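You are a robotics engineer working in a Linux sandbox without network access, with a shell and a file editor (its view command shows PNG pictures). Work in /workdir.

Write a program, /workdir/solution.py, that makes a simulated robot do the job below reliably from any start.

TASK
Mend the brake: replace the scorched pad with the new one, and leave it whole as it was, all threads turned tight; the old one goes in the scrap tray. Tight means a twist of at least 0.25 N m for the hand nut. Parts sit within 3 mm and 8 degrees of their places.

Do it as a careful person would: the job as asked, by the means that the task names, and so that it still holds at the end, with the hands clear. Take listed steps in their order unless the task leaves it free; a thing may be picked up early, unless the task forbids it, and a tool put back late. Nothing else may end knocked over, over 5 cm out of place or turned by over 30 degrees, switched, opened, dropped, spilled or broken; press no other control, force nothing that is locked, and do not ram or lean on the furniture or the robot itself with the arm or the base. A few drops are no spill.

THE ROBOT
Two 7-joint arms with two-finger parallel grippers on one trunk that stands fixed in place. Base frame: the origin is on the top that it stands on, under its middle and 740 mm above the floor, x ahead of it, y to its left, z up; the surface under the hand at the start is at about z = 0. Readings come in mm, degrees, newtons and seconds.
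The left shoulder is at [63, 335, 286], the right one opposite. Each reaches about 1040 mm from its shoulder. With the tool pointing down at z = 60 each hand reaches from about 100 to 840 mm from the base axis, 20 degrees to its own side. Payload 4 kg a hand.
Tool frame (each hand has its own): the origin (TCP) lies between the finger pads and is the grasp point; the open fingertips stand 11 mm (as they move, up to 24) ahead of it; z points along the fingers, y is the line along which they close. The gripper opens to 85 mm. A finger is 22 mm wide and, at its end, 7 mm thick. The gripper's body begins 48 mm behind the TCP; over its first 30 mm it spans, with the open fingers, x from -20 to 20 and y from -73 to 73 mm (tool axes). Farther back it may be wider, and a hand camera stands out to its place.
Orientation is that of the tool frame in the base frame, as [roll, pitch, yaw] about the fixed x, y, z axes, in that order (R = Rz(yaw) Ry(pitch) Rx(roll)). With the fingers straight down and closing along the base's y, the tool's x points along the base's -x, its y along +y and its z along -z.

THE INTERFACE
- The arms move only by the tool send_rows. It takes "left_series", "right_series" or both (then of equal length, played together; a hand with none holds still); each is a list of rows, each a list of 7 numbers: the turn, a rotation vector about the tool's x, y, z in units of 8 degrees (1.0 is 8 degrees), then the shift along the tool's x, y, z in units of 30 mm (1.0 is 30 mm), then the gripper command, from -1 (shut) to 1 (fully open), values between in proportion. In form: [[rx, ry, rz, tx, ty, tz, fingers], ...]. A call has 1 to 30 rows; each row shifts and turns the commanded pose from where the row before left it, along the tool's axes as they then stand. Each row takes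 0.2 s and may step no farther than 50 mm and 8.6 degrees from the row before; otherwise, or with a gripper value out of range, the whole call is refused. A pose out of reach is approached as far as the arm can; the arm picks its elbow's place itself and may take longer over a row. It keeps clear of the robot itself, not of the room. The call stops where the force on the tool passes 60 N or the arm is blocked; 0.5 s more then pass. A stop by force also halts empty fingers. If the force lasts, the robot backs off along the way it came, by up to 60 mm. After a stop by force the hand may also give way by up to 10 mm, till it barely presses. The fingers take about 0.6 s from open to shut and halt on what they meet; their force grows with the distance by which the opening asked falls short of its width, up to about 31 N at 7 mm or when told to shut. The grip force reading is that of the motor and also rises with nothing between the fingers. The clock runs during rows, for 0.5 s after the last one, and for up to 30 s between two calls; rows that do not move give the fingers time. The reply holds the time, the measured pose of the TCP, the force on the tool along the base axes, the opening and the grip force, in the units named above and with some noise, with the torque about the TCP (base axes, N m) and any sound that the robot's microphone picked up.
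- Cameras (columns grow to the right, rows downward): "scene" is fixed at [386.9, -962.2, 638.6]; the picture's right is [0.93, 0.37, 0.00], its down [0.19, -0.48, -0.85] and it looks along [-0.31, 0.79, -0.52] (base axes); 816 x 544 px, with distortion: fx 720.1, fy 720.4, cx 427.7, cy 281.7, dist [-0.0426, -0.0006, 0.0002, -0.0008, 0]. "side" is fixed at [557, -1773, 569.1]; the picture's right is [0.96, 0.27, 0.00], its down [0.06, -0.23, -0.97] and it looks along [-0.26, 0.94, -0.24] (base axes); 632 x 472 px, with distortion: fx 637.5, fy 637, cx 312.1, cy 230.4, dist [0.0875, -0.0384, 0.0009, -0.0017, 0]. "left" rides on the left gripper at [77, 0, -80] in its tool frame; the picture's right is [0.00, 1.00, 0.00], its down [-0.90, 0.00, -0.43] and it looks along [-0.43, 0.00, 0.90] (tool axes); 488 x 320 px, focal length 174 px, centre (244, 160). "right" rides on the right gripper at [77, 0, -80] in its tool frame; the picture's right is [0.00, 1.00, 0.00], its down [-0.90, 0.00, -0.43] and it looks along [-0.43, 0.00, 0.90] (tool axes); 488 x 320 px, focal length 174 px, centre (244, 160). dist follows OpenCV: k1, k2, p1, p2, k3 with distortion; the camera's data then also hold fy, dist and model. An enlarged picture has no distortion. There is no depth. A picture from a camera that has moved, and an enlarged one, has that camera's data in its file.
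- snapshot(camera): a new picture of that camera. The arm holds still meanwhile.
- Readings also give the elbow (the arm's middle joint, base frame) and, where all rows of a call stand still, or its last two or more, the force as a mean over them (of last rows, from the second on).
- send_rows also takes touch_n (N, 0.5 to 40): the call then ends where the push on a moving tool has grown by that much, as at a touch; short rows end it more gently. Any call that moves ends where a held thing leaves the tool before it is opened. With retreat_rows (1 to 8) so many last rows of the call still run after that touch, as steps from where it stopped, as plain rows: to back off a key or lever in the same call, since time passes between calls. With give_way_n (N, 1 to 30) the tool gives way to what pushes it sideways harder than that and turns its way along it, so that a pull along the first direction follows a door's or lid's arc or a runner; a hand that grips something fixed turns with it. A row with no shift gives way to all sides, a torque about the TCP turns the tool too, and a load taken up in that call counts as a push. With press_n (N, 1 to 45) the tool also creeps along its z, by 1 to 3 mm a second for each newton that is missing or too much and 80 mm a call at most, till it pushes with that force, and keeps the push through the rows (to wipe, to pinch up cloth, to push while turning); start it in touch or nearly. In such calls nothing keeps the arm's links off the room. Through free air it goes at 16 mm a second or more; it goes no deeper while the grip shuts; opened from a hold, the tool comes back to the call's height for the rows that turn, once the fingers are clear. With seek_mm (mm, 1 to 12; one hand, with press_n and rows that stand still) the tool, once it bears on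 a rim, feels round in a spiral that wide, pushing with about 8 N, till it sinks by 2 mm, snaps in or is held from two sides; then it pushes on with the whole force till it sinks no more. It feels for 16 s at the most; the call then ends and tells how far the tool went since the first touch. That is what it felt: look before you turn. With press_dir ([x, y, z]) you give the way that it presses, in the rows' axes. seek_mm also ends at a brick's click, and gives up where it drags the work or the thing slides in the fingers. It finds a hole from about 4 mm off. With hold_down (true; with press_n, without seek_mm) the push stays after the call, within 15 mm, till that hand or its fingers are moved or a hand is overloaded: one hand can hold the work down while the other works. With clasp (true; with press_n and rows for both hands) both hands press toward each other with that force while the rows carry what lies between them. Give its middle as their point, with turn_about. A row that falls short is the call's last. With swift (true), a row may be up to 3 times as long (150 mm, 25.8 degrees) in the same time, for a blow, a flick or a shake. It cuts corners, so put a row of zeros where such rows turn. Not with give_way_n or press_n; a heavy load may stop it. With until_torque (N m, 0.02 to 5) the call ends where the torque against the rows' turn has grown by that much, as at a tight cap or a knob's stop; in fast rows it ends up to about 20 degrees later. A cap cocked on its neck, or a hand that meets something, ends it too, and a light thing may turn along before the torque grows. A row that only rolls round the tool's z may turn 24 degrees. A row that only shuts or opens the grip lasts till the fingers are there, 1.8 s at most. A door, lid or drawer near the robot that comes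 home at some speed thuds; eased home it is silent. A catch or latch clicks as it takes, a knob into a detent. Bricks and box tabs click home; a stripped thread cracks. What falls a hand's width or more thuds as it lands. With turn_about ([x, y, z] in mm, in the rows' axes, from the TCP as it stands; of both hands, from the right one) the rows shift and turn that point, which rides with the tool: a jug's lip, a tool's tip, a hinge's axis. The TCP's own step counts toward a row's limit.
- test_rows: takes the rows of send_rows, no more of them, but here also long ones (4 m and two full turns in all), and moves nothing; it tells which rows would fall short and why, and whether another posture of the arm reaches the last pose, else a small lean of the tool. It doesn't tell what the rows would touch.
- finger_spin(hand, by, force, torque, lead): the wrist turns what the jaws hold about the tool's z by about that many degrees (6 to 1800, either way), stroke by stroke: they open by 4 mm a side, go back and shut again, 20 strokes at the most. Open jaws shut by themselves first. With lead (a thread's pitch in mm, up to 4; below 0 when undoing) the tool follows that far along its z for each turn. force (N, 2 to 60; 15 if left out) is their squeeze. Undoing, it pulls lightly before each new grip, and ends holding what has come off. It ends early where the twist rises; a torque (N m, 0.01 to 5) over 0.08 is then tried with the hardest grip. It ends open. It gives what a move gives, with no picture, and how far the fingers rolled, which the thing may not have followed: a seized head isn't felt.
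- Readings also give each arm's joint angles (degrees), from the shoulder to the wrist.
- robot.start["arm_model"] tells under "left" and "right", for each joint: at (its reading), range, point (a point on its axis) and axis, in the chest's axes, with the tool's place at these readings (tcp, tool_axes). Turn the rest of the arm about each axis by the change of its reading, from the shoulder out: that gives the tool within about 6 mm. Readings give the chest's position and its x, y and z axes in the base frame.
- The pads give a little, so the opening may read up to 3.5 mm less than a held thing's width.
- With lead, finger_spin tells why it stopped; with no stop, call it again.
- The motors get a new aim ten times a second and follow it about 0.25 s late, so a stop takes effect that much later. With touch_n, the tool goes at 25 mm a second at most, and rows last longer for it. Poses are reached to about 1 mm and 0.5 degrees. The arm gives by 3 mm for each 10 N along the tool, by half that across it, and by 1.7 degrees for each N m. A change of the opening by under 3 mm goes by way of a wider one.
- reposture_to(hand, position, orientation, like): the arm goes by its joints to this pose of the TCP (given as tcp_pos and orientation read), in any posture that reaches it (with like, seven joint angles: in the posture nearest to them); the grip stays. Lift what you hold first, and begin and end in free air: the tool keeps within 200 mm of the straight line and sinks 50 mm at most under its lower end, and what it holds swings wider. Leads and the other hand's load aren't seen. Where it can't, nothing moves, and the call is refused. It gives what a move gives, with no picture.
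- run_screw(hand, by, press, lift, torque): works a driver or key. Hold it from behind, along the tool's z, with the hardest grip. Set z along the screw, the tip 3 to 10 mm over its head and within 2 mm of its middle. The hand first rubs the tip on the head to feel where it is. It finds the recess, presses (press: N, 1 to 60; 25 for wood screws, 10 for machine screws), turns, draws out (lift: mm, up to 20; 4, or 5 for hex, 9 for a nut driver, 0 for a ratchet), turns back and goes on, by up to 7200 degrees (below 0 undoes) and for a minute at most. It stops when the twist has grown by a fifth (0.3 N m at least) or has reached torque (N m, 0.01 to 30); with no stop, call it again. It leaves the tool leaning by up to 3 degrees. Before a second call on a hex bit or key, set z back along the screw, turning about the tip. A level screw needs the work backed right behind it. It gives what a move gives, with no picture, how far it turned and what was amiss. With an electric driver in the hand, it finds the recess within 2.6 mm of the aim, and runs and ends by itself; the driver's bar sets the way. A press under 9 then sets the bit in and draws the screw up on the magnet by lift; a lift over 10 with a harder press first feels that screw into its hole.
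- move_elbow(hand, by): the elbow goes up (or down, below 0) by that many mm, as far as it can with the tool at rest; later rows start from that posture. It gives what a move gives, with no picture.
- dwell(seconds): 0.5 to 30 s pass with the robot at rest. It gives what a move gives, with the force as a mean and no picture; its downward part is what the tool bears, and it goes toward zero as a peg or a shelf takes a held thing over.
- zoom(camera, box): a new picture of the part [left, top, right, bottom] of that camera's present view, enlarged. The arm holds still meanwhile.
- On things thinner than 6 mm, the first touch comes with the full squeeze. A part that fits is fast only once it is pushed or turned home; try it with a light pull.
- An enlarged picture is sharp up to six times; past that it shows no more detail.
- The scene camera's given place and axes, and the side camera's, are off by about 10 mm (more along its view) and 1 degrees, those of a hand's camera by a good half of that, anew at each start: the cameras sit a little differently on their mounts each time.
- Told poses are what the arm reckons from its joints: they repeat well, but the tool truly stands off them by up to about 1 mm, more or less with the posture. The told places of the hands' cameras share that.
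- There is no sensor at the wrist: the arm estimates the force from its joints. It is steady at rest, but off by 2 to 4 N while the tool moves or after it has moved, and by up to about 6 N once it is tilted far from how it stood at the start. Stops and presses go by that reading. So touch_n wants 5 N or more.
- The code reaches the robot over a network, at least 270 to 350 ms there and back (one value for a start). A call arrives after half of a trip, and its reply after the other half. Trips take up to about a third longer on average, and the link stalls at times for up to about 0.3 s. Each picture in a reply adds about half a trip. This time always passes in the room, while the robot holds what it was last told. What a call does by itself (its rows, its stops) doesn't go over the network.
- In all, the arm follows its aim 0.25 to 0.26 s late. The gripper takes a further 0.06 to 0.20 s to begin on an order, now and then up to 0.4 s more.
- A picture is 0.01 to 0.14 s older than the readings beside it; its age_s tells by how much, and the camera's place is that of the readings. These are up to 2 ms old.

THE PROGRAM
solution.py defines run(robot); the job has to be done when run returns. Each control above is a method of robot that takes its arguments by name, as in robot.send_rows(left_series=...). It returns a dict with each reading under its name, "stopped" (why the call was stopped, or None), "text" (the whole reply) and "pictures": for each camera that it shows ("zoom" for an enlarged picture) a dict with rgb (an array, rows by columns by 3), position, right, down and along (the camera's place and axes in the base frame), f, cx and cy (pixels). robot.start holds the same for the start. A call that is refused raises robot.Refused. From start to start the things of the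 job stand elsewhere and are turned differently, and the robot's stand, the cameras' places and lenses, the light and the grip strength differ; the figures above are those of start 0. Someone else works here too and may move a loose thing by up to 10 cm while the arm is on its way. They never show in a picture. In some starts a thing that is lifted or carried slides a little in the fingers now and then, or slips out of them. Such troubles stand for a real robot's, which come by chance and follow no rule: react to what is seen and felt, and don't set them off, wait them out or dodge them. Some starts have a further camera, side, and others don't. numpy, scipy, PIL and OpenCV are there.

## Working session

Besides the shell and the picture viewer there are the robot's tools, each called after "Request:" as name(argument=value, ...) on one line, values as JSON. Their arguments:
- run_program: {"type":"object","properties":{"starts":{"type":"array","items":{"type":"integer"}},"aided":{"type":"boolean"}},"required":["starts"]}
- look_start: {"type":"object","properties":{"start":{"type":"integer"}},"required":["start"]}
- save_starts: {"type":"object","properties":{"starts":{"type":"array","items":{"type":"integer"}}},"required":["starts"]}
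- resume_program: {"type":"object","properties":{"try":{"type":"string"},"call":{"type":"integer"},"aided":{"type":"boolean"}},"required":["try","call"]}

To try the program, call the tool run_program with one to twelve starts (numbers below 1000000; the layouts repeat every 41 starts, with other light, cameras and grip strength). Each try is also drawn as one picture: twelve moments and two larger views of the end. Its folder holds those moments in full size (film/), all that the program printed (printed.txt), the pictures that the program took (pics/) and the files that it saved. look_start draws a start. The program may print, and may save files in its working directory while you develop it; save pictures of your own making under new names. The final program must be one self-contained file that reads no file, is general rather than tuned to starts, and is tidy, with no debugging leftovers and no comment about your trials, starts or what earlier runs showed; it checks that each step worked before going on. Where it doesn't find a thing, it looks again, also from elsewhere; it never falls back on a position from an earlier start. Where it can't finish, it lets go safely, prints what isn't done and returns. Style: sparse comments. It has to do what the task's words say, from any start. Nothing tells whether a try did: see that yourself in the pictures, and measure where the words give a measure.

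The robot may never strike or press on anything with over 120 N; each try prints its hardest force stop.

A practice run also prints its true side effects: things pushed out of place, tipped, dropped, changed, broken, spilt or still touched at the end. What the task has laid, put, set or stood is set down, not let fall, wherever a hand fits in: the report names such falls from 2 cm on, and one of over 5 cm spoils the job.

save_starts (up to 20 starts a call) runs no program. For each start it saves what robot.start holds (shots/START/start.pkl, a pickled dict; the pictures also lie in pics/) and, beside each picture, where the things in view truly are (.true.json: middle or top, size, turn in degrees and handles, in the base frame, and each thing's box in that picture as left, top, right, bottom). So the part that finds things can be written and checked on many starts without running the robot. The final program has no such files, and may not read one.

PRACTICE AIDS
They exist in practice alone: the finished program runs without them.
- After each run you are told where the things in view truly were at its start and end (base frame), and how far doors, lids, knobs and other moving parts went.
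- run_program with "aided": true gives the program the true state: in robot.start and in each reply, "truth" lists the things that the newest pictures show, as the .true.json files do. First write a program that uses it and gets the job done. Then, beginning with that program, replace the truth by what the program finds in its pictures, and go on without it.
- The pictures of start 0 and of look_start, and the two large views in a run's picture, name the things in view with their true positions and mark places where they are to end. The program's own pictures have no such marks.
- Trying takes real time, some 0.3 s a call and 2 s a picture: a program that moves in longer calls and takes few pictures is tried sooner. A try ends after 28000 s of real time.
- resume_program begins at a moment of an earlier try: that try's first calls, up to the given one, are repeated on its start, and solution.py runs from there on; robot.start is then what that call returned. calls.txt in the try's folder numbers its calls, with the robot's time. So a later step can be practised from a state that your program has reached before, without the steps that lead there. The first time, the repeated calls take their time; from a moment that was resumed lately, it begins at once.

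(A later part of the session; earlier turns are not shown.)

```bash
cd /workdir && cat src/d_arm.py
```

```text
# ---------------------------------------------------------------- the arms

HEADINGS = np.arange(-180.0, 180.0, 15.0)


@dataclass
class Hold:
    """A part in the fingers: its middle in the tool frame, and the lean that makes it upright."""
    part: Part
    offset: np.ndarray
    lean: float
    doubtful: bool

    def poses(self, middles, headings, leans):
        """Tool poses that rest the part where it would stand at these middles: for each, each heading and lean."""
        index, heading, lean = grid(np.arange(len(middles)), headings, leans).T
        tcp = np.asarray(middles)[index.astype(int)] - tool_axes(heading, lean) @ self.offset
        tcp[:, 2] += self.part.standoff(lean - self.lean) - self.part.half
        return np.c_[tcp, heading, lean]

    def balls(self):
        rings = np.vstack([circle(r - 7, bottom + 7, int(r / 2.5)) for r, bottom, _ in self.part.barrels])
        return np.c_[rings @ tool_axes(0.0, self.lean) + self.offset, np.full(len(rings), 8.0)]


def grasps(part, middles, headings, leans, tilted=False):
    """Tool poses for gripping a part across its width: for each middle, each heading and lean."""
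    index, heading, lean = grid(np.arange(len(middles)), headings, leans).T
    depth = max(part.depth, 6.0) if tilted else part.depth - np.minimum(0.12 * abs(lean), part.depth)
    back = (tip_ahead(part.width) - depth) * np.ones(len(lean))
    tcp = np.asarray(middles)[index.astype(int)] - back[:, None] * tool_axes(heading, lean)[..., 2]
    return np.c_[tcp, heading, lean]


def righting(part, lie, heading):
    """The change of lean that sets a part upright, and how far it lies askew to the fingers."""
    axis = lie.axes[:, 2]
    angle = np.degrees(np.arctan2(level(heading) @ axis, axis[2]))
    askew = np.degrees(np.arcsin(np.minimum(abs(level(heading + 90) @ axis), 1)))
    return (wrap(2 * angle - 60) / 2 + 30 if part.reversible else wrap(angle - 60) + 60), askew


class Chain:
    """An arm's seven joints, to foresee where its elbow goes."""

    def __init__(self, model, chest):
        self.zero, self.axes, self.tool_axes = (np.array(model[key]) for key in ("at", "axis", "tool_axes"))
        self.points = np.vstack([model["point"], model["tcp"]]) + chest

    def posture(self, angles):
        """The places of the joints and the TCP, the joints' axes and the tool's."""
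        frames = list(accumulate(rotation(self.axes * (angles - self.zero)[:, None]), np.matmul))
        links, axes = np.einsum("nij,knj->kni", frames, [np.diff(self.points, axis=0), self.axes])
        return np.cumsum(np.vstack([self.points[0], links]), 0), axes, frames[-1] @ self.tool_axes.T

    def follow(self, angles, poses):
        """Shoulder, elbow and wrist, now and at each pose. The arm turns its joints as little as it can."""
        points, axes, tool = self.posture(angles)
        passed = [points]
        for pose in poses:
            for _ in range(2):
                turn = Rotation.from_matrix(tool_axes(pose[3], pose[4]) @ tool.T).as_rotvec()
                rates = np.c_[np.cross(axes, points[-1] - points[:-1]) / 1000, axes]
                error = np.r_[(pose[:3] - points[-1]) / 1000, turn]
                angles = angles + np.degrees(rates @ np.linalg.solve(rates.T @ rates + 1e-4 * np.eye(6), error))
                points, axes, tool = self.posture(angles)
            passed.append(points)
        return np.swapaxes(passed, 0, 1)[[1, 3, 5]]


class Arm:
    def __init__(self, robot, readings, room, name):
        self.robot, self.readings, self.room, self.name = robot, readings, room, name
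        self.chain = Chain(robot.start["arm_model"][name], readings["chest position"])
        self.shoulder = at(self.chain.points[0], readings["chest position"][2])
        self.roll_sense = np.sign(self.chain.axes[6, 2])
        self.other = self.hold = None
        self.blocked_at = []
        self.opening = OPEN
        self.aim = self.tool()
        self.camera = HandCamera(robot.start["pictures"][name], self.aim[1])
        room.shoulders.append(self.shoulder)

    def read(self, what):
        return np.array(self.readings[f"{self.name}_{what}"], float)

    @property
    def width(self):
        return float(self.read("gripper_width"))

    def tool(self):
        return Rotation.from_euler("xyz", self.read("orientation"), degrees=True).as_matrix(), self.read("tcp_pos")

    def pose(self, tool=None):
        axes, tcp = tool or self.tool()
        return np.r_[tcp, bearing(axes[:, 1]) + 90, np.degrees(np.arcsin(axes[2, 0]))]

    def held_middle(self):
        axes, tcp = self.tool()
        return tcp + axes @ self.hold.offset

    def picture(self, target=None, radius=0.0):
        """The whole view, or an enlarged one of what lies within `radius` of the target."""
        if target is None:
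            return self.robot.snapshot(camera=self.name)["pictures"][self.name]
        axes, tcp = self.tool()
        return self.robot.zoom(camera=self.name, box=self.camera.box((target - tcp) @ axes, radius))["pictures"]["zoom"]

    def look(self, target=None, radius=75.0):
        view = self.camera.view(self.picture(target, radius), self.width)
        for shoulder in self.room.shoulders:
            if target is not None and norm(at(target - shoulder)) < 85:
                view.hide(ARM_BASE + at(shoulder))
        if self.hold:
            upright = self.tool()[0] @ tool_axes(0.0, self.hold.lean).T
            view.hide(body_of(self.hold.part).points @ upright.T + self.held_middle())
        return view

    def calibrate(self):
        axes, tcp = self.tool()
        self.camera.calibrate(self.picture(tcp - 8 * axes[:, 2], 46), self.width)

    # ---- moving

    def row(self, turn=(0, 0, 0), shift=(0, 0, 0)):
        return [float(v) for v in (*np.divide(turn, 8), *np.divide(shift, 30), 2 * self.opening / OPEN - 1)]

    def rows_through(self, poses):
        rows, (axes, tcp) = [], self.aim
        for pose in poses:
            ahead = tool_axes(pose[3], pose[4])
            rows.append(self.row(Rotation.from_matrix(axes.T @ ahead).as_rotvec(degrees=True), (pose[:3] - tcp) @ axes))
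            axes, tcp = ahead, pose[:3]
        return rows

    def rows_to(self, goal, step=40.0):
        start = self.pose(self.aim)
        change = np.r_[goal[:3] - start[:3], wrap(goal[3:] - start[3:])]
        count = int(max(norm(change[:3]) / step, norm(change[3:]) / 7.5)) + 1
        return self.rows_through(start + change * np.arange(1, count + 1)[:, None] / count)

    def rows_round(self, angle, rise):
        """Rows that turn the upright tool counter-clockwise and raise it; faster ones would swing the elbow."""
        count = int(abs(angle) / 13) + 1
        return [self.row((0, 0, -angle / count), (0, 0, -rise / count))] * count

    def play(self, rows, **options):
        self.readings.update(self.robot.send_rows(**{f"{self.name}_series": rows}, **options))

    def send(self, rows, **options):
        """Plays the rows; gives "touch" or "short" if they did not all run, else None."""
        for first in range(0, len(rows), 30):
            axes, tcp = start = self.aim
            self.play(rows[first:first + 30], **options)
            for row in np.array(rows[first:first + 30]):
                axes, tcp = axes @ rotation(8 * row[:3]), tcp + axes @ (30 * row[3:6])
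            self.aim = axes, tcp
            stopped, short = self.readings["stopped"], "out of reach" in self.readings["text"]
            if stopped and "row's line" in stopped:
                way = (tcp - start[1]) / max(norm(tcp - start[1]), 1e-6)
                self.aim = axes, start[1] + way * ((self.tool()[1] - start[1]) @ way)
            elif stopped or short:
                self.aim = self.tool()
            if self.hold and self.width < 6:
                self.lose_hold()
            if stopped and not options:
                raise Blocked(f"the {self.name} arm was stopped: {stopped}")
            if stopped or short:
                return "touch" if stopped else "short"
        return None

    def mend_drift(self):
        self.aim = self.aim[0], self.aim[1] + 0.3 * (self.tool()[1] - self.aim[1])

    def lose_hold(self):
        part = self.hold.part
        self.release(part.opening)
        self.aim = self.tool()
        raise Trouble(f"the {part.name} slipped out of the fingers")

    def line(self, goal, step=15.0):
        if self.send(self.rows_to(goal, step)):
            raise Trouble(f"the {self.name} hand fell short")

    def rise(self, by):
        self.line(raised(self.pose(self.aim), by))

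    def feel_down(self, height, force=8.0, way=UP):
        """Lowers the tool to this height or till it touches; gives how far above it the tool ended."""
        pose = self.pose(self.aim)
        if self.send(self.rows_to(raised(pose, (height - pose[2]) * way / way[2]), 4.0), touch_n=force) == "short":
            raise Trouble(f"the {self.name} hand fell short")
        return self.pose()[2] - height

    def seek(self, width):
        self.send([self.row()] * 3, press_n=8, seek_mm=width, press_dir=[float(v) for v in -self.tool()[0][2]])
        self.aim = self.tool()

    def set_fingers(self, opening):
        self.opening = opening
        self.send([self.row()])

    def take_hold(self, part, lie):
        axes, tcp = self.tool()
        heading, lean = self.pose(self.aim)[3:]
        offset = (lie.middle - tcp) @ axes * [1, 0, 1]
        self.hold = Hold(part, offset, lean + righting(part, lie, heading)[0], doubtful=lie.tilt > 0)
        del self.room.parts[part]

    def release(self, opening):
        """Opens the fingers. The part counts as lost till it is seen again."""
        self.room.lose(self.hold.part, self.held_middle())
        self.hold, self.opening = None, opening
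        self.play([self.row()])

    def raise_elbow(self):
        axes, tcp = self.tool()
        if norm(self.read("elbow") - highest_elbow(self.shoulder, tcp - WRIST * axes[:, 2])) > 70:
            self.readings.update(self.robot.move_elbow(hand=self.name, by=300))

    # ---- planning

    def to_arm(self, points):
        axes, tcp = self.tool()
        elbow, wrist = self.read("elbow"), tcp - WRIST * axes[:, 2]
        return np.min([to_rod(points, self.shoulder, elbow, 50), to_rod(points, elbow, wrist, 50),
                       to_rod(points, wrist, tcp, 60),
                       to_rod(points, tcp - 70 * axes[:, 2], tcp - 150 * axes[:, 2], 100)], 0)

    def balls(self, opening):
        return np.vstack([hand_balls(opening), self.hold.balls()]) if self.hold else hand_balls(opening)

    def clearance(self, poses, balls, skip=(), floor=0.0):
        """The least room to spare, in reach and round the arm, at each pose."""
        axes, tcp = tool_axes(poses[:, 3], poses[:, 4]), poses[:, :3]
        hand, radii = tcp[:, None] + balls[:, :3] @ axes.transpose(0, 2, 1), balls[:, 3]
        wrist = tcp - WRIST * axes[..., 2]
        elbow = highest_elbow(self.shoulder, wrist)
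        points = np.concatenate([hand, along_links(self.shoulder, elbow, wrist)], 1)
        gaps = [self.room.gap(points, skip, floor), self.room.before_wall(points), to_mast(points) - 4,
                to_shoulder(points, self.other.shoulder) + 1]
        if "arm" not in skip:
            gaps.append(self.other.to_arm(points) - 2)
        around = np.min(gaps, 0) - np.r_[radii, np.full(points.shape[1] - len(radii), 50.0)]
        own = np.minimum(to_shoulder(hand, self.shoulder), to_rod(hand, self.shoulder, elbow[:, None], 50)) - radii
        over_bench = (hand[..., 2] - radii)[:, radii > 10].min(1) - 8
        by_base = [to_shoulder(tcp - back * axes[..., 2], self.other.shoulder) - radius
                   for back, radius in ((115, 62), (230, 57))]
        sway = self.room.before_wall(elbow) - min(120, self.room.before_wall(self.shoulder) - 35)
        ahead, forearm = wrist - self.shoulder, wrist - elbow
        bend = 114 - angle_between(forearm, axes[..., 2])
        # where the tool can come in line with the forearm, the wrist may flip over
        flip = 2 + angle_between(ahead, axes[..., 2]) - angle_between(ahead, forearm)
        twist = 168 - abs(wrap(poses[:, 3] - bearing(ahead)))
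        return np.min([around.min(1), own.min(1) - 2, np.where(over_bench < 0, over_bench, np.inf), *by_base, sway,
                       norm(ahead) - 248, 728 - norm(ahead), 2 * bend, 2 * flip, twist], 0)

    def spare(self, goals, rise, opening, skip=()):
        """The empty hand's clearance on the way down to each goal; what lies under the fingertips is no matter."""
        balls, heights = hand_balls(opening), np.linspace(0, rise, 1 + int(np.max(rise) / 30 + 0.9))
        floor = (goals[:, 2:3] + tool_axes(goals[:, 3], goals[:, 4])[:, 2] @ balls[:, :3].T - balls[:, 3]).min(1)
        return np.min([self.clearance(raised(goals, by), balls, skip, floor[:, None] + 1) for by in heights], 0)

    def polar(self, pose):
        """[radius, azimuth, z, twist, lean] about the arm's base."""
        out = pose[:2] - self.shoulder[:2]
        return np.array([norm(out), bearing(out), pose[2], wrap(pose[3] - bearing(out)), pose[4]])

    def trail(self, knots, step):
        """Poses through polar knots, at most `step` mm and a fifth as many degrees apart."""
        points = []
        for a, b in zip(knots, knots[1:]):
            d = b - a
            length = norm([d[0], np.radians(d[1]) * max(a[0], b[0]), d[2]])
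            count = int(np.ceil(max(length, 5 * np.hypot(d[1] + d[3], d[4])) / step - 1e-3))
            points += [a + d * (i + 1) / count for i in range(count)]
        radius, azimuth, z, twist, lean = np.array(points or knots[-1:]).T
        return np.c_[self.shoulder[:2] + radius[:, None] * level(azimuth)[:, :2], z, azimuth + twist, lean]

    def routes(self, goal, barred):
        """Clear routes that shun the barred poses: up, round and down, drawn in if need be, or by a third place."""
        a, b = self.polar(self.pose(self.aim)), self.polar(goal)
        roll = self.roll_sense * self.read("joint angles")[6]
        a[3] = roll + wrap(a[3] - roll)
        lowest = max(a[2], b[2])

        def mixed(place, z, turn):
            return np.r_[place[:2], z, turn[3:]]

        def plain_shapes():
            heights = [lowest] + [z for z in (80, 110, 150, 190, 240, 300, 370) if z > lowest + 10]
            for z, inward in sorted(grid(heights, [0, 50, 110, 190]), key=sum):
                up, over = mixed(a, z, a), mixed(b, z, b)
                start, end = (np.r_[min(a[0], b[0]) - inward if inward else p[0], p[1:]] for p in (up, over))
                for between in ([], [mixed(start, z, b)], [mixed(end, z, a)]):
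                    yield [up, start, *between, end, over]

        def odd_shapes():
            chance = np.random.default_rng(0)
            for spread in np.linspace(0.3, 1.3, 150):
                via = (a + b) / 2 + spread * chance.normal(size=5) * [90, 12, 0, 60, 5]
                za, via[2], zb = chance.uniform([a[2], lowest, b[2]], lowest + 160 * spread)
                yield [mixed(a, za, a), mixed(via, via[2], a if chance.random() < 0.5 else via), via, mixed(b, zb, b)]

        def clear(knots, least, gain):
            """A hand that begins with too little room has to gain this much of it with each mm."""
            for step in (60, 14):
                spare = self.clearance(self.trail(knots, step), balls)
                if (spare + 2 < np.minimum(ends[0] + gain * step * np.arange(len(spare)), least)).any():
                    return False
            return True

        balls = self.balls(max(self.width, self.opening))
        ends = self.clearance(np.array([self.pose(self.aim), goal]), balls)
        for shapes, wanted in ((plain_shapes, 18.0), (plain_shapes, 6.0), (odd_shapes, 6.0)):
            least = np.clip(ends.min(), 1.0, wanted)
            for shape in shapes():
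                route = self.trail([a, *shape, b], 39)
                if near_any(route[1:-1], barred):
                    continue
                if clear([*shape, b], least, 0.2) and clear([a, shape[0]], least, 0.0):
                    yield route

    def swung_out(self, poses):
        """Those of the poses at which the elbow would have swung into something."""
        links = along_links(*self.chain.follow(self.read("joint angles"), poses))
        gaps = np.minimum(self.room.gap(links), self.room.before_wall(links)).min(1) - 50
        return list(poses[gaps[1:] < min(gaps[0] - 3, 0)])

    def shortfalls(self, poses):
        """Those of the poses that the arm says it would not reach in passing through them."""
        poses = poses[::-len(poses) // 30][::-1]
        text = self.robot.test_rows(**{f"{self.name}_series": self.rows_through(poses)})["text"]
        rows = text.partition("would fall short")[2].partition("(")[0]
        return [poses[int(row) - 1] for row in re.findall(r"\d+", rows)]

    def detour(self, spots):
        """The cost of places for the wrist that the mast cuts off from this arm."""
        return 400.0 * (np.sign(self.shoulder[1]) * bearing(spots[:, :2] - self.shoulder[:2]) < -106)

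    def ranked(self, goals, cost, rise, opening, skip):
        """The goals that are clear, the best first."""
        twist = wrap(goals[:, 3] - bearing(goals[:, :2] - self.shoulder[:2]))
        cost = cost + 0.08 * abs(twist - self.polar(self.pose())[3]) + 0.04 * abs(twist)
        cost += self.detour(goals[:, :3] - WRIST * tool_axes(goals[:, 3], goals[:, 4])[..., 2])
        order, found = np.argsort(cost), []
        for some in np.array_split(order, len(order) // 600 + 1):
            spare = self.spare(goals[some], rise, opening, skip)
            found += [(cost[i] + 2.5 * max(22 - s, 0), i) for i, s in zip(some, spare) if s > 0]
            if len(found) > 150:
                break
        return goals[[i for _, i in sorted(found)]]

    def follow(self, route):
        """Tells whether the arm got through. Where it is blocked, it goes back a little and shuns that place."""
        passed = np.vstack([self.pose(self.aim), route])
        try:
            return not self.send(self.rows_through(route))
        except Blocked:
            off = passed - self.pose()
            here = (norm(off[:, :3]) + 5 * norm(wrap(off[:, 3:]))).argmin()
            self.blocked_at.append(passed[here])
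            for pose in passed[:here][::-1][:3]:
                self.line(pose)
            raise

    def travel(self, goals, rise, in_stages=True):
        """Goes to `rise` above the first goal that a route leads to and gives that goal; None if there is none."""
        self.raise_elbow()
        failed, barred, stages = list(self.blocked_at), list(self.blocked_at), []
        for goal in goals:
            if len(failed) > 14 or near_any(goal[None], failed):
                continue
            for route in islice(self.routes(raised(goal, rise), barred), 7):
                poses = np.vstack([route, goal])
                short = self.swung_out(poses) or self.shortfalls(poses)
                if not short and self.follow(route):
                    self.mend_drift()
                    return goal
                if not short:
                    stages = []
                    break
                stages.append(route[:max(norm(route - short[0]).argmin() - 1, 0)])
                if norm(short[-1] - goal) < 1e-6:
                    break
                barred += short
            failed.append(goal)
        # the elbow swings out on a long way: go part of it and raise the elbow again
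        stage = next((stage for stage in stages if len(stage) > 3), None)
        if in_stages and stage is not None and self.follow(stage):
            return self.travel(goals, rise, False)
        return None

    def approach(self, goals, cost=0.0, rise=0.0, opening=None, skip=()):
        """Goes to `rise` above the best goal that can be reached and gives that goal; None if there is none."""
        opening = self.hold.part.opening if self.hold else opening or self.opening
        goals = self.ranked(goals, cost, rise, opening, skip)
        if not len(goals):
            return None
        self.opening = SHUT if self.hold else opening
        goal = self.travel(goals, rise)
        if not self.hold and abs(self.width - opening) > 4:
            self.set_fingers(opening)
        return goal

    def go(self, *args, **options):
        goal = self.approach(*args, **options)
        if goal is None:
            raise NoWay(f"the {self.name} arm finds no way there")
        return goal

    def stand_aside(self, places):
        """Moves hand and elbow away from where the other arm is to work."""
        here = self.polar(self.pose())
        radius, azimuth, twist = grid([320, 400, 480], span(160, 10), [np.clip(here[3], -140, 140)]).T
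        tcp = at(self.shoulder, 305) + radius[:, None] * level(azimuth)
        elbow = highest_elbow(self.shoulder, tcp + WRIST * UP)
        off = [norm(p[:, None, :2] - np.array(places)[:, :2]).min(1) for p in (elbow, tcp)]
        cost = 0.25 * abs(azimuth - here[1]) - np.minimum(off[0], 350) - 0.5 * np.minimum(off[1], 450)
        self.go(np.c_[tcp, azimuth + twist, 0 * twist], cost)
        self.raise_elbow()


def near_any(poses, others):
    return any(((norm(poses[:, :3] - other[:3]) < 30) & (norm(wrap(poses[:, 3:] - other[3:]) * [1, 4]) < 20)).any()
               for other in others)
```

```bash
cd /workdir && cat src/a_model.py src/c_room.py
```

```text
"""Replace the scorched pad of the coil feed brake.

Lengths are in mm, angles in degrees. A tool pose is [x, y, z, heading, lean]: the heading is
where the hand's camera stands, the lean is about the closing line and raises that camera.
"""
import re
from dataclasses import dataclass
from itertools import accumulate, islice

import cv2
import numpy as np
from scipy import ndimage
from scipy.optimize import least_squares
from scipy.spatial.transform import Rotation

UP = np.array([0.0, 0.0, 1.0])
OPEN, SHUT = 85.0, 0.0


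class Trouble(Exception):
    """A step did not work."""


class Blocked(Trouble):
    """An arm met something that it should not have."""


class NoWay(Trouble):
    """No route leads to where an arm is wanted."""


# ---------------------------------------------------------------- geometry

def wrap(angle):
    return (angle + 180.0) % 360.0 - 180.0


def norm(v):
    return np.linalg.norm(v, axis=-1)


def bearing(v):
    return np.degrees(np.arctan2(v[..., 1], v[..., 0]))


def angle_between(a, b):
    return np.degrees(np.arctan2(norm(np.cross(a, b)), (a * b).sum(-1)))


def level(angle):
    a = np.radians(angle)
    return np.stack([np.cos(a), np.sin(a), np.zeros_like(a)], -1)


def at(xy, z=0.0):
    return np.array([xy[0], xy[1], z], float)


def turned(angle):
    return np.stack([level(angle), level(angle + 90.0), level(angle) * 0 + UP], -1)


def tipped(tilt, towards):
    return Rotation.from_euler("yz", [tilt, towards], degrees=True).as_matrix()


def rotation(vector):
    return Rotation.from_rotvec(vector, degrees=True).as_matrix()


def tool_axes(heading, lean):
    out, t = level(heading), np.radians(lean)[..., None]
    x = np.cos(t) * out + np.sin(t) * UP
    z = np.sin(t) * out - np.cos(t) * UP
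    return np.stack([x, np.cross(z, x), z], -1)


def raised(pose, by):
    """The pose moved up by a height, or by a vector."""
    return pose + np.r_[by if np.ndim(by) else by * UP, 0, 0]


def grid(*axes):
    return np.stack(np.meshgrid(*axes, indexing="ij"), -1).reshape(-1, len(axes))


def span(half, step):
    n = int(round(half / step))
    return np.arange(-n, n + 1) * float(step)


def square(half, step, heights=(0.0,)):
    return grid(span(half, step), span(half, step), heights)


def circle(radius, z, n):
    return radius * level(np.arange(n) * 360.0 / n) + z * UP


def rectangle(half, z):
    return np.array([(sx * half[0], sy * half[1], z) for sx, sy in ((-1, -1), (1, -1), (1, 1), (-1, 1))])


def outline(corners, n):
    """Points along the sides of a polygon, and the sides' directions."""
    a = np.array(corners, float)
    side = np.roll(a, -1, 0) - a
    points = a[:, None] + np.linspace(0.08, 0.92, n)[None, :, None] * side[:, None]
    return points.reshape(-1, 3), np.repeat(side / norm(side)[:, None], n, 0)


def in_base(points, place):
    """Points of a thing that stands on the bench at [x, y, yaw]."""
    return points @ turned(place[2]).T + at(place)


def in_thing(points, place):
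    return (points - at(place)) @ turned(place[2])


# ---------------------------------------------------------------- the things

@dataclass(frozen=True)
class Part:
    name: str
    colour: str
    half: float         # half its height
    barrels: tuple      # (radius, bottom, top) about its middle, from the lowest up
    bore: float
    width: float        # between the shut fingers
    opening: float      # of the fingers round it
    depth: float        # how far the fingertips reach past its middle
    seat: float         # height of its middle in the brake
    lobes: int = 0

    @property
    def radius(self):
        return max(self.barrels)[0]

    @property
    def reversible(self):
        return len(self.barrels) == 1

    def standoff(self, tilt):
        """Height of its middle over what it rests on."""
        t = np.radians(tilt)
        return self.half * abs(np.cos(t)) + self.radius * abs(np.sin(t))


NUT = Part("hand nut", "black", 9.0, ((15.2, -8.7, -5), (20.0, -5, 8.5)), 5.3, 41.5, 57.0, 6.5, 102.0, lobes=7)
COLLAR = Part("thrust collar", "brass", 5.0, ((19.6, -4.5, 4.5),), 10.7, 38.5, 54.0, 3.5, 88.0)
SPRING = Part("brake spring", "red", 10.0, ((17.2, -8, 8),), 10.8, 33.5, 50.0, 7.0, 73.0)
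PLATE = Part("pressure plate", "steel", 10.5, ((60.0, -10.5, -5.5), (18.3, -5.5, 10.5)), 10.7, 36.5, 53.0, 3.5, 52.5)
OLD_PAD = Part("scorched pad", "black", 10.0, ((14.0, -9.5, 9.5),), 0.0, 28.0, 39.0, 0.0, 32.0)
NEW_PAD = Part("new pad", "orange", 10.0, ((14.0, -9.5, 9.5),), 0.0, 28.0, 39.0, 0.0, 32.0)
STACK = (PLATE, SPRING, COLLAR, NUT)

BASE_HALF, BASE_TOP = (85.0, 85.0), 10.0
DISC = (68.5, 10.0, 21.5)
SHAFT = ((10.0, 22.0, 89.0), (5.0, 89.0, 107.5))
POCKETS, PAD_TOP = circle(44.0, NEW_PAD.seat, 6), NEW_PAD.seat + NEW_PAD.half
PITCH, THREAD_START = 1.5, 111.0
TRAY_HALF, TRAY_RIM, TRAY_FLOOR = (60.0, 50.0), 30.0, 4.0
LEAFLET_HALF, LEAFLET_FOOT, LEAFLET_RIDGE, LEAFLET_TOP = 210.0, 96.5, 37.5, 265.0
LEAFLET_FACE = np.array([(-LEAFLET_HALF, -LEAFLET_FOOT, 0), (LEAFLET_HALF, -LEAFLET_FOOT, 0),
                         (LEAFLET_HALF, LEAFLET_RIDGE, LEAFLET_TOP), (-LEAFLET_HALF, LEAFLET_RIDGE, LEAFLET_TOP)])
LEAFLET_SOLID = np.vstack([outline(LEAFLET_FACE, 9)[0], LEAFLET_FACE, rectangle((LEAFLET_HALF, LEAFLET_FOOT), 0)])
ARM_BASE = np.vstack([circle(46, z, 16) for z in range(0, 200, 20)])
MAST_ROD = np.array([(-5.0, 0, 110), (-160, 0, 740)])
MAST_SOLIDS = (np.vstack([circle(46, z, 12) for z in (0, 90)]), grid([-117, 73], [-30, 30], [85, 125]),
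               (np.linspace(*MAST_ROD, 20)[:, None] + circle(21, 0, 8)).reshape(-1, 3))


@dataclass
class Lie:
    """Where a part's middle is, and how far and which way its top is tipped."""
    middle: np.ndarray
    tilt: float = 0.0
    towards: float = 0.0

    @property
    def axes(self):
        return tipped(self.tilt, self.towards)


# ---------------------------------------------------------------- the hand

UPPER_ARM, FOREARM, WRIST = 421.0, 314.5, 309.6
HAND_CAMERA = np.array([77.0, 0.0, -80.0])
HAND_CAMERA_AXES = np.array([[0, 1, 0], [-0.9027, 0, -0.4304], [-0.4304, 0, 0.9027]]).T


def tip_ahead(opening):
    """How far the fingertips stand ahead of the TCP."""
    return np.sqrt(57.1 ** 2 - (opening / 2 - 5.3) ** 2) - 32.3


def finger_solids(opening):
    """Corners of the convex pieces of the gripper that its own camera sees, in the tool frame."""
    tip, y = tip_ahead(opening), opening / 2
    pieces = [grid([-38, 38], [-42, 42], [-70, -52]), grid([-20, 20], [-42, 42], [-70, -46])]
    for s in (-1, 1):
        pieces += [np.vstack([grid([-11.5, 11.5], [s * y, s * (y + 7.5)], [tip - 42, tip - 5]),
                              grid([-8, 8], [s * y, s * (y + 7.5)], [tip - 1.5])]),
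                   grid([-9, 9], [s * (y + 6), s * (y + 14)], [tip - 42, tip - 11]),
                   np.vstack([grid([-15, 15], [s * y, s * (y + 20)], [tip - 37]),
                              grid([-21, 21], [s * 5, s * 78], [-60])])]
    return pieces


def hand_balls(opening):
    """[x, y, z, radius] of balls that fill the wrist, the cameras and the gripper, in the tool frame."""
    tip, y = tip_ahead(opening), opening / 2
    balls = [(0, 0, z, 39) for z in range(-105, -270, -32)]
    balls += [(0, 0, -WRIST, 55), (0, 0, -66, 20), (82, 0, -92, 19), (85, 0, -112, 19), (55, 0, -100, 14),
              (-44, 0, -92, 13), (-44, 0, -114, 13), (58, 0, -152, 22)]
    for s in (-1, 1):
        balls += [(58, s * 28, -152, 22), (0, s * 25, -64, 21), (0, s * (40 + 0.14 * opening), -62, 21),
                  (0, s * (y + 12), tip - 48, 17), (0, s * (y + 7), tip - 29, 11)]
        for side in (-1, 1):
            balls += [(4 * side, s * (y + 7), tip - 16, 7.5), (6 * side, s * (y + 3.5), tip - 5, 5)]
    return np.array(balls, float)


# ---------------------------------------------------------------- the room

def joined(a, b):
    """Distance to what two solids share, from the distances to each."""
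    return np.hypot(np.maximum(a, 0), np.maximum(b, 0)) + np.minimum(np.maximum(a, b), 0)


def to_post(points, xy, radius, top):
    return joined(norm(points[..., :2] - xy[:2]) - radius, points[..., 2] - top)


def to_rectangle(points, place, half):
    beyond = abs(in_thing(points, place)[..., :2]) - half
    return joined(beyond[..., 0], beyond[..., 1])


def to_block(points, place, half, top):
    return joined(to_rectangle(points, place, half), points[..., 2] - top)


def to_rod(points, a, b, radius):
    t = np.clip(((points - a) * (b - a)).sum(-1) / ((b - a) ** 2).sum(-1), 0, 1)
    return norm(points - a - t[..., None] * (b - a)) - radius


def to_barrel(points, lie, radius, bottom, top):
    own = (points - lie.middle) @ lie.axes
    return joined(norm(own[..., :2]) - radius, np.maximum(bottom - own[..., 2], own[..., 2] - top))


def to_leaflet(points, place):
    x, y, z = np.moveaxis(in_thing(points, place), -1, 0)
    slopes = [((s * y - LEAFLET_FOOT) * LEAFLET_TOP + z * run) / np.hypot(LEAFLET_TOP, run)
              for s, run in ((-1, LEAFLET_FOOT + LEAFLET_RIDGE), (1, LEAFLET_FOOT - LEAFLET_RIDGE))]
    return joined(abs(x) - LEAFLET_HALF, np.max(slopes + [z - LEAFLET_TOP], 0))


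def to_mast(points):
    return np.min([to_post(points, np.zeros(2), 45, 90), to_block(points, np.array([-22.0, 0, 0]), (93, 28), 110),
                   to_rod(points, *MAST_ROD, 18)], 0)


def to_shoulder(points, shoulder):
    return np.minimum(to_rod(points, at(shoulder, 40), shoulder, 47), norm(points - shoulder) - 60)


def along_links(shoulder, elbow, wrist):
    return np.stack([shoulder + t * (elbow - shoulder) for t in (0.4, 0.6, 0.8, 1.0)]
                    + [elbow + t * (wrist - elbow) for t in (0.25, 0.5, 0.75)], 1)


def highest_elbow(shoulder, wrist):
    reach = norm(wrist - shoulder)[..., None]
    ahead = (wrist - shoulder) / reach
    along = (UPPER_ARM ** 2 - FOREARM ** 2 + reach ** 2) / (2 * reach)
    above = UP - ahead[..., 2:] * ahead
    above /= norm(above)[..., None]
    return shoulder + along * ahead + np.sqrt(np.maximum(UPPER_ARM ** 2 - along ** 2, 0)) * above


SIDES = np.array([0.0, 90.0, 180.0, 270.0])


class Room:
    """What is known to be on the bench. The brake, the leaflet and the tray stand at [x, y, yaw]."""

    def __init__(self):
        self.shoulders = []
        self.brake = self.leaflet = self.tray = None
        self.reach = None       # of the bench from the brake, to its four sides
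        self.pocket = None      # the middle of the pad that is to be replaced
        self.sound_pads = None
        self.parts = {}
        self.lost = {}          # where each missing part was last known to be
        self.kept_free = []     # (for which part, spot, radius)

    @property
    def stud(self):
        return at(self.brake)

    def seat(self, part):
        return at(self.brake, part.seat) if part in STACK else self.pocket

    def seated(self, part):
        lie, seat = self.parts[part], self.seat(part)
        slack = [7, 7, 3.5] if part in STACK else 3.5
        return seat is not None and not lie.tilt and norm((lie.middle - seat) / slack) < 1

    def on_brake(self, part):
        return norm(at(self.parts[part].middle) - self.stud) < DISC[0] + part.radius

    def in_tray(self, part):
        middle = self.parts[part].middle
        return to_rectangle(middle, self.tray, TRAY_HALF) < -8 and middle[2] < TRAY_RIM

    def lose(self, part, middle):
        self.parts.pop(part, None)
        self.lost[part] = middle

    def put(self, part, lie):
        self.lost.pop(part, None)
        nearest = min(self.gap(lie.middle, [part]), self.to_robot(lie.middle))
        if nearest > np.hypot(part.radius, part.half) + 4:      # there is nothing for it to lean on
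            lie = Lie(lie.middle, 90.0 * round(lie.tilt / 90), lie.towards)
        self.parts[part] = lie
        resting = part.standoff(lie.tilt) + TRAY_FLOOR * self.in_tray(part)
        if self.seated(part):
            self.parts[part] = Lie(self.seat(part))
        elif lie.middle[2] < resting + 7 and to_rectangle(lie.middle, self.brake, BASE_HALF) > part.radius:
            self.parts[part] = Lie(at(lie.middle, resting), lie.tilt, lie.towards)

    def could_rest(self, part, middles):
        """Whether the part would be on something, and not inside it."""
        gap = self.gap(middles, ["shaft"] * bool(part.bore))
        borne = np.minimum(self.gap(middles), middles[..., 2] - 2) < min(np.hypot(part.radius, part.half), 25) + 2
        return borne & (gap > part.half - 6.5) & (self.to_robot(middles) > 5)

    def admits(self, part, lie):
        """Whether the part can lie like this, give or take the error of a picture."""
        sunk = -self.gap(0.8 * body_of(part).points @ lie.axes.T + lie.middle, ["shaft", "leaflet"]).min()
        return sunk < 6.5 and self.could_rest(part, lie.middle + square(2, 2, span(2, 2))).any()

    def to_robot(self, points):
        return np.min([to_mast(points)] + [to_shoulder(points, shoulder) for shoulder in self.shoulders], 0)

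    def solids(self, points):
        """For each thing: what it is, its top, and how far the points are from it, less a margin."""
        yield "leaflet", LEAFLET_TOP, to_leaflet(points, self.leaflet) - 6 - 0.045 * np.minimum(points[..., 2], 250)
        yield "brake", BASE_TOP, to_block(points, self.brake, BASE_HALF, BASE_TOP + 2) - 2
        yield "brake", DISC[2], to_post(points, self.brake, DISC[0], DISC[2]) - 2
        for radius, _, top in SHAFT:
            yield "shaft", top, to_post(points, self.brake, radius, top) - 3
        if self.sound_pads is None:
            yield "pads", PAD_TOP, to_post(points, self.brake, PLATE.radius, PAD_TOP) - 2
        else:
            for pad in self.sound_pads:
                yield "pads", PAD_TOP, to_post(points, pad, NEW_PAD.radius, PAD_TOP) - 2
        if self.tray is not None:
            wall = abs(to_rectangle(points, self.tray, TRAY_HALF) + 3) - 3
            yield "tray", TRAY_RIM, joined(wall, points[..., 2] - TRAY_RIM) - 3
        for part, lie in self.parts.items():
            for radius, bottom, top in part.barrels:
                summit = lie.middle[2] + (part.standoff(lie.tilt) if lie.tilt else top)
                yield part, summit, to_barrel(points, lie, radius, bottom, top) - 2.5

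    def gap(self, points, skip=(), floor=0.0):
        """How far the points are from the things that rise above `floor`."""
        if self.brake is None:
            return points[..., 2] - LEAFLET_TOP - 10
        return np.min([np.where(top > floor, gap, np.inf) for thing, top, gap in self.solids(points)
                       if thing not in skip], 0)

    def before_wall(self, points):
        """The wall runs along the back of the bench, behind the leaflet and both shoulders."""
        if self.brake is None:
            return points[..., 0] + 300
        limit = max(self.reach[1], in_thing(np.array(self.shoulders), self.brake)[:, 1].max() + 75)
        return limit - in_thing(points, self.brake)[..., 1]

    def footprints(self):
        """Points that must be on the bench, since something stands there."""
        feet = [circle(45, 0, 8) + at(xy) for xy in [(0, 0), *self.shoulders]]
        feet += [in_base(LEAFLET_SOLID, self.leaflet), in_base(rectangle(BASE_HALF, 0), self.brake)]
        return np.vstack(feet)

    def free_spots(self, part, near):
        """Middles for a part on the open bench, with the cost of each."""
        spots = square(450, 10, [3.0]) + self.stud
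        inside = (self.reach - (spots - self.stud) @ level(self.brake[2] + SIDES).T).min(1) - part.radius
        gaps = [self.gap(spots), self.to_robot(spots + 50 * UP) - 8, to_rectangle(spots, self.tray, TRAY_HALF) - 4]
        gaps += [to_post(spots, spot, radius, np.inf) for owner, spot, radius in self.kept_free if owner is not part]
        gap = np.min(gaps, 0) - part.radius
        cost = 0.3 * norm(spots - near) + 2.5 * np.maximum(32 - gap, 0) + 0.8 * np.maximum(80 - inside, 0)
        cost += sum(50 * (to_rod(at(shoulder), self.stud, spots, 110) < 0) for shoulder in self.shoulders)
        spots[:, 2] = part.half
        good = (inside > 0) & (gap > 5)
        return spots[good], cost[good]
```

```bash
cd /workdir && cat src/e_look.py
```

```text
# ---------------------------------------------------------------- looking

HIGH, LOW, NEAR = 300.0, 190.0, 165.0


class Lookout:
    """Finds the things and keeps the room up to date."""

    def __init__(self, robot):
        self.robot, self.room = robot, Room()
        readings = dict(robot.start)
        left, right = self.arms = [Arm(robot, readings, self.room, name) for name in ("left", "right")]
        left.other, right.other = right, left
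        self.main = self.arm = left
        self.views = []         # wide ones, of the search in hand
        self.viewpoints = []
        self.just_found = set()

    def use(self, arm, *places):
        if arm is not self.arm:
            self.arm.stand_aside([self.room.stud, *places])
            self.arm = arm

    def fixed_views(self):
        names = [name for name in ("scene", "side") if name in self.robot.start["pictures"]]
        return [View(self.robot.snapshot(camera=name)["pictures"][name]) for name in names]

    def of_bench(self, view):
        for solid in (in_base(LEAFLET_SOLID, self.room.leaflet), *MAST_SOLIDS):
            view.hide(solid)
        return view

    def overlook(self, target, height):
        """Brings a hand's camera over a place, to see it from a new side; tells whether it could."""
        for arm in (self.arm, self.arm.other)[:1 if self.arm.hold else 2]:
            goals, cost = self.lookouts(arm, target, height)
            if not (arm.spare(goals, 0, arm.opening, ["arm"]) > 0).any():
                continue
            self.use(arm, target)
            if arm.approach(goals, cost) is not None:
                axes, tcp = arm.tool()
                self.viewpoints.append((target, tcp + axes @ HAND_CAMERA))
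                return True
        return False

    def lookouts(self, arm, target, height):
        """Tool poses from which the hand's camera sees a place, and their costs."""
        goals = grid(span(280, 40) + target[0], span(280, 40) + target[1], [height, height + 60], HEADINGS[::2], [0.0])
        axes = tool_axes(goals[:, 3], goals[:, 4])
        ray = goals[:, :3] + axes @ HAND_CAMERA - target
        right, down, along = np.einsum("ni,nij->jn", -ray, axes @ HAND_CAMERA_AXES)
        framed = (abs(right) < 0.7 * along) & (-0.6 * along < down) & (down < -0.05 * along)
        goals, ray = goals[framed], ray[framed]
        line = target + np.linspace(0.1, 0.9, 12)[:, None] * ray[:, None]
        blocked = np.min([self.room.to_robot(line), self.room.gap(line, ["shaft", *STACK[1:]]) + 12], (0, 2)) < 12
        cost = 1.5 * abs(angle_between(ray, UP) - 18) + 200 * blocked
        cost += 0.3 * goals[:, 2] + 0.05 * norm(goals[:, :3] - arm.pose()[:3])
        for seen, eye in self.viewpoints:
            if norm(seen - target) < 40:
                cost += 4 * np.maximum(38 - angle_between(ray, eye - target), 0)
        return goals, cost

    def widen_search(self, place):
        """Adds a view of the bench round a place, from a new side."""
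        self.overlook(at(place, 20), HIGH)
        self.views = self.views[-8:] + [self.of_bench(self.arm.look())]

    # ---- the brake, the leaflet, the bench and the tray

    def survey(self):
        pictures = self.robot.start["pictures"]
        self.views = [View(pictures[name]) for name in ("scene", "side") if name in pictures]
        for arm in self.arms:
            arm.camera.calibrate(pictures[arm.name], arm.width)
            self.views.append(arm.camera.view(pictures[arm.name], arm.width))
        homes, tried = [arm.pose() for arm in self.arms], []

        def untried(spots):
            return np.prod([norm(spots - spot) > 70 for spot in tried], 0)

        for x, turn in ((250, 0), (330, 70), (200, -70), (330, 140), (200, -140)):
            for arm, (_, y, _, heading, _) in zip(self.arms, homes):
                goals = grid(span(40, 40), span(40, 40), [0], span(20, 20), [0])
                goals += [x, np.clip(y, -500, 500), 380, heading + turn, 0]
                arm.approach(goals, norm(goals - goals.mean(0)))
                arm.calibrate()
            self.views += [arm.look() for arm in self.arms] + self.fixed_views()
            for near in vote(self.views, brake_look, untried):
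                if self.place_brake(near):
                    return
                tried.append(near)
        raise Trouble("the brake is not in sight")

    def look_round(self, spot):
        arm, views = self.main, []
        out = bearing(spot - arm.shoulder)
        for twist in np.sign(arm.polar(arm.pose())[3]) * np.array([115, 0, -115]):
            back, across, turn = grid(np.arange(0.0, 220, 40), span(80, 40), span(30, 10)).T
            tcp = at(spot, HIGH + 5) - back[:, None] * level(out) + across[:, None] * level(out + 90)
            cost = 0.3 * np.hypot(back, across) + abs(turn)
            if arm.approach(np.c_[tcp, out + twist + turn, 0 * turn], cost) is not None:
                views.append(arm.look())
        return views

    def place_brake(self, near):
        room = self.room
        self.main = self.arm = max(self.arms, key=lambda arm: norm(at(arm.shoulder) - near))
        self.main.other.stand_aside([near])
        close = self.look_round(near)
        self.views += close + self.fixed_views()
        results = [align(view, WHOLE_BRAKE, near, 45, 5, np.arange(0.0, 90, 7.5)) for view in close]
        brake, met = max(results, key=lambda result: result[1], default=(None, 0))
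        if met < 0.5:
            return False
        room.leaflet, met = find_leaflet(self.views, brake)
        if met < 0.5:
            self.views += self.look_round(at(brake + room.leaflet) / 2)
            room.leaflet, _ = find_leaflet(self.views, brake)
        brake[2] += 90 * np.round(wrap(room.leaflet[2] - brake[2]) / 90)
        room.brake = brake
        self.views = [self.of_bench(view) for view in self.views]
        by_hand = [view for view in self.views if not view.fixed]
        room.reach = np.array([bench_reach(by_hand, brake, side, room.footprints()) for side in SIDES])
        room.parts = {part: Lie(room.seat(part)) for part in STACK}
        return True

    def tray_in(self, views):
        """Looks for the tray in these views; tells whether it is there."""
        nears = vote(views, tray_look, count=2) + ([] if self.room.tray is None else [at(self.room.tray)])
        results = [measure_tray(view, near) for near in nears for view in views
                   if not view.fixed and view.share("red", near + patch(30, 20)) > 0.4]
        tray, merit = max(results, key=lambda result: result[1], default=(None, 0))
        if merit > 0.3:
            self.room.tray = tray
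        return merit > 0.3

    def find_tray(self):
        for _ in range(4):
            if self.views and self.tray_in(self.views):
                return
            self.views += [self.of_bench(view) for view in self.fixed_views()]
            self.widen_search((vote(self.views, tray_look) or [self.room.stud])[0])
        raise Trouble("the scrap tray is not in sight")

    def centre_on_nut(self):
        """Sights the nut from two sides, which tells the stud's place from the error in the camera's."""
        arm, room, rows, places = self.main, self.room, [], []
        goals = raised(grasps(NUT, [room.seat(NUT)], HEADINGS, [0.0]), 45)
        for side in (90, -90):
            arm.go(goals, abs(wrap(HEADINGS - bearing(room.stud - arm.shoulder) - side)), opening=NUT.opening)
            seen = measure_shifted(arm.look(room.seat(NUT)), NUT, room.parts[NUT], 10)
            if seen is None:
                raise Trouble("the hand nut is not in sight")
            rows.append(np.c_[np.eye(2), arm.tool()[0][:2, :2]])
            places.append(seen.middle[:2])
        solved = np.linalg.lstsq(np.vstack(rows + [0.2 * np.eye(4)[2:]]), np.r_[(*places, [0, 0])], rcond=None)[0]
        room.brake[:2] = solved[:2]
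        arm.camera.eye = arm.camera.eye - at(solved[2:])
        room.parts.update({part: Lie(room.seat(part)) for part in STACK})

    def find_scorched_pad(self):
        arm, room = self.main, self.room
        self.use(arm)
        self.overlook(at(room.brake, PAD_TOP), NEAR)
        view = arm.look(at(room.brake, 35), 90)
        place, met = align(view, OPEN_BRAKE, room.stud, 2, 2, np.arange(0.0, 60, 3))
        pads = in_base(POCKETS, at(room.brake, place[2]))
        sound = view.share("orange", pads[:, None] + patch(9, NEW_PAD.half))
        if met < 0.4 or np.sort(sound)[1] - sound.min() < 0.3:
            raise Trouble("no scorched pad stands out")
        room.pocket, room.sound_pads = pads[sound.argmin()], np.delete(pads, sound.argmin(), 0)
        room.parts[OLD_PAD] = Lie(room.pocket)

    # ---- the loose parts

    def find(self, part):
        """Searches for a lost part: where its colour shows, where it last was, and on the brake."""
        room, last, tried = self.room, at(self.room.lost[part]), []

        def likely(spots):
            high = spots + 15 * UP
            vacant = (room.gap(high, ["tray"]) > 0) & (room.to_robot(high) > 0)
            visits = sum(norm(spots - seen * [1, 1, 0]) < 35 for seen, _ in self.viewpoints)
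            return vacant * np.exp(-norm(spots - last) / 300) * 0.7 ** visits

        if self.viewpoints:
            self.views += [self.of_bench(view) for view in self.fixed_views()]
        self.widen_search(last)
        for near in vote(self.views, part_look(part), likely, 2) + [last, room.stud]:
            if any(norm(near - spot) < 25 for spot in tried):
                continue
            tried.append(near)
            lie = self.examine(part, near)
            if lie:
                room.put(part, lie)
                self.just_found.add(part)
                self.views, self.viewpoints = [], []
                return
        raise Trouble(f"the {part.name} is not to be found")

    def examine(self, part, near):
        """The lie of a part that rests on anything near this place, from two sides; None if it is not there."""
        target, views = at(near, 30), []
        for _ in range(2):
            if not self.overlook(target, LOW):
                return None
            views.append(self.arm.look(target, 90 + part.radius))
        middles = square(60, 4, np.arange(part.half, 125, 4)) + near
        lies = measure_tumbled(views, part, middles[self.room.could_rest(part, middles)])
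        return next((lie for lie in lies if self.room.admits(part, lie)), None)

    def sight(self, part, lie, half=12.0):
        """Measures a part from close above. It is lost if it is not within `half` of this lie."""
        seen = measure_shifted(self.arm.look(lie.middle), part, lie, half)
        trusted = part in self.just_found
        self.just_found.discard(part)
        if not seen and not trusted:
            self.room.lose(part, lie.middle)
            raise Trouble(f"the {part.name} is not where it should be")
        self.room.put(part, seen or lie)
```

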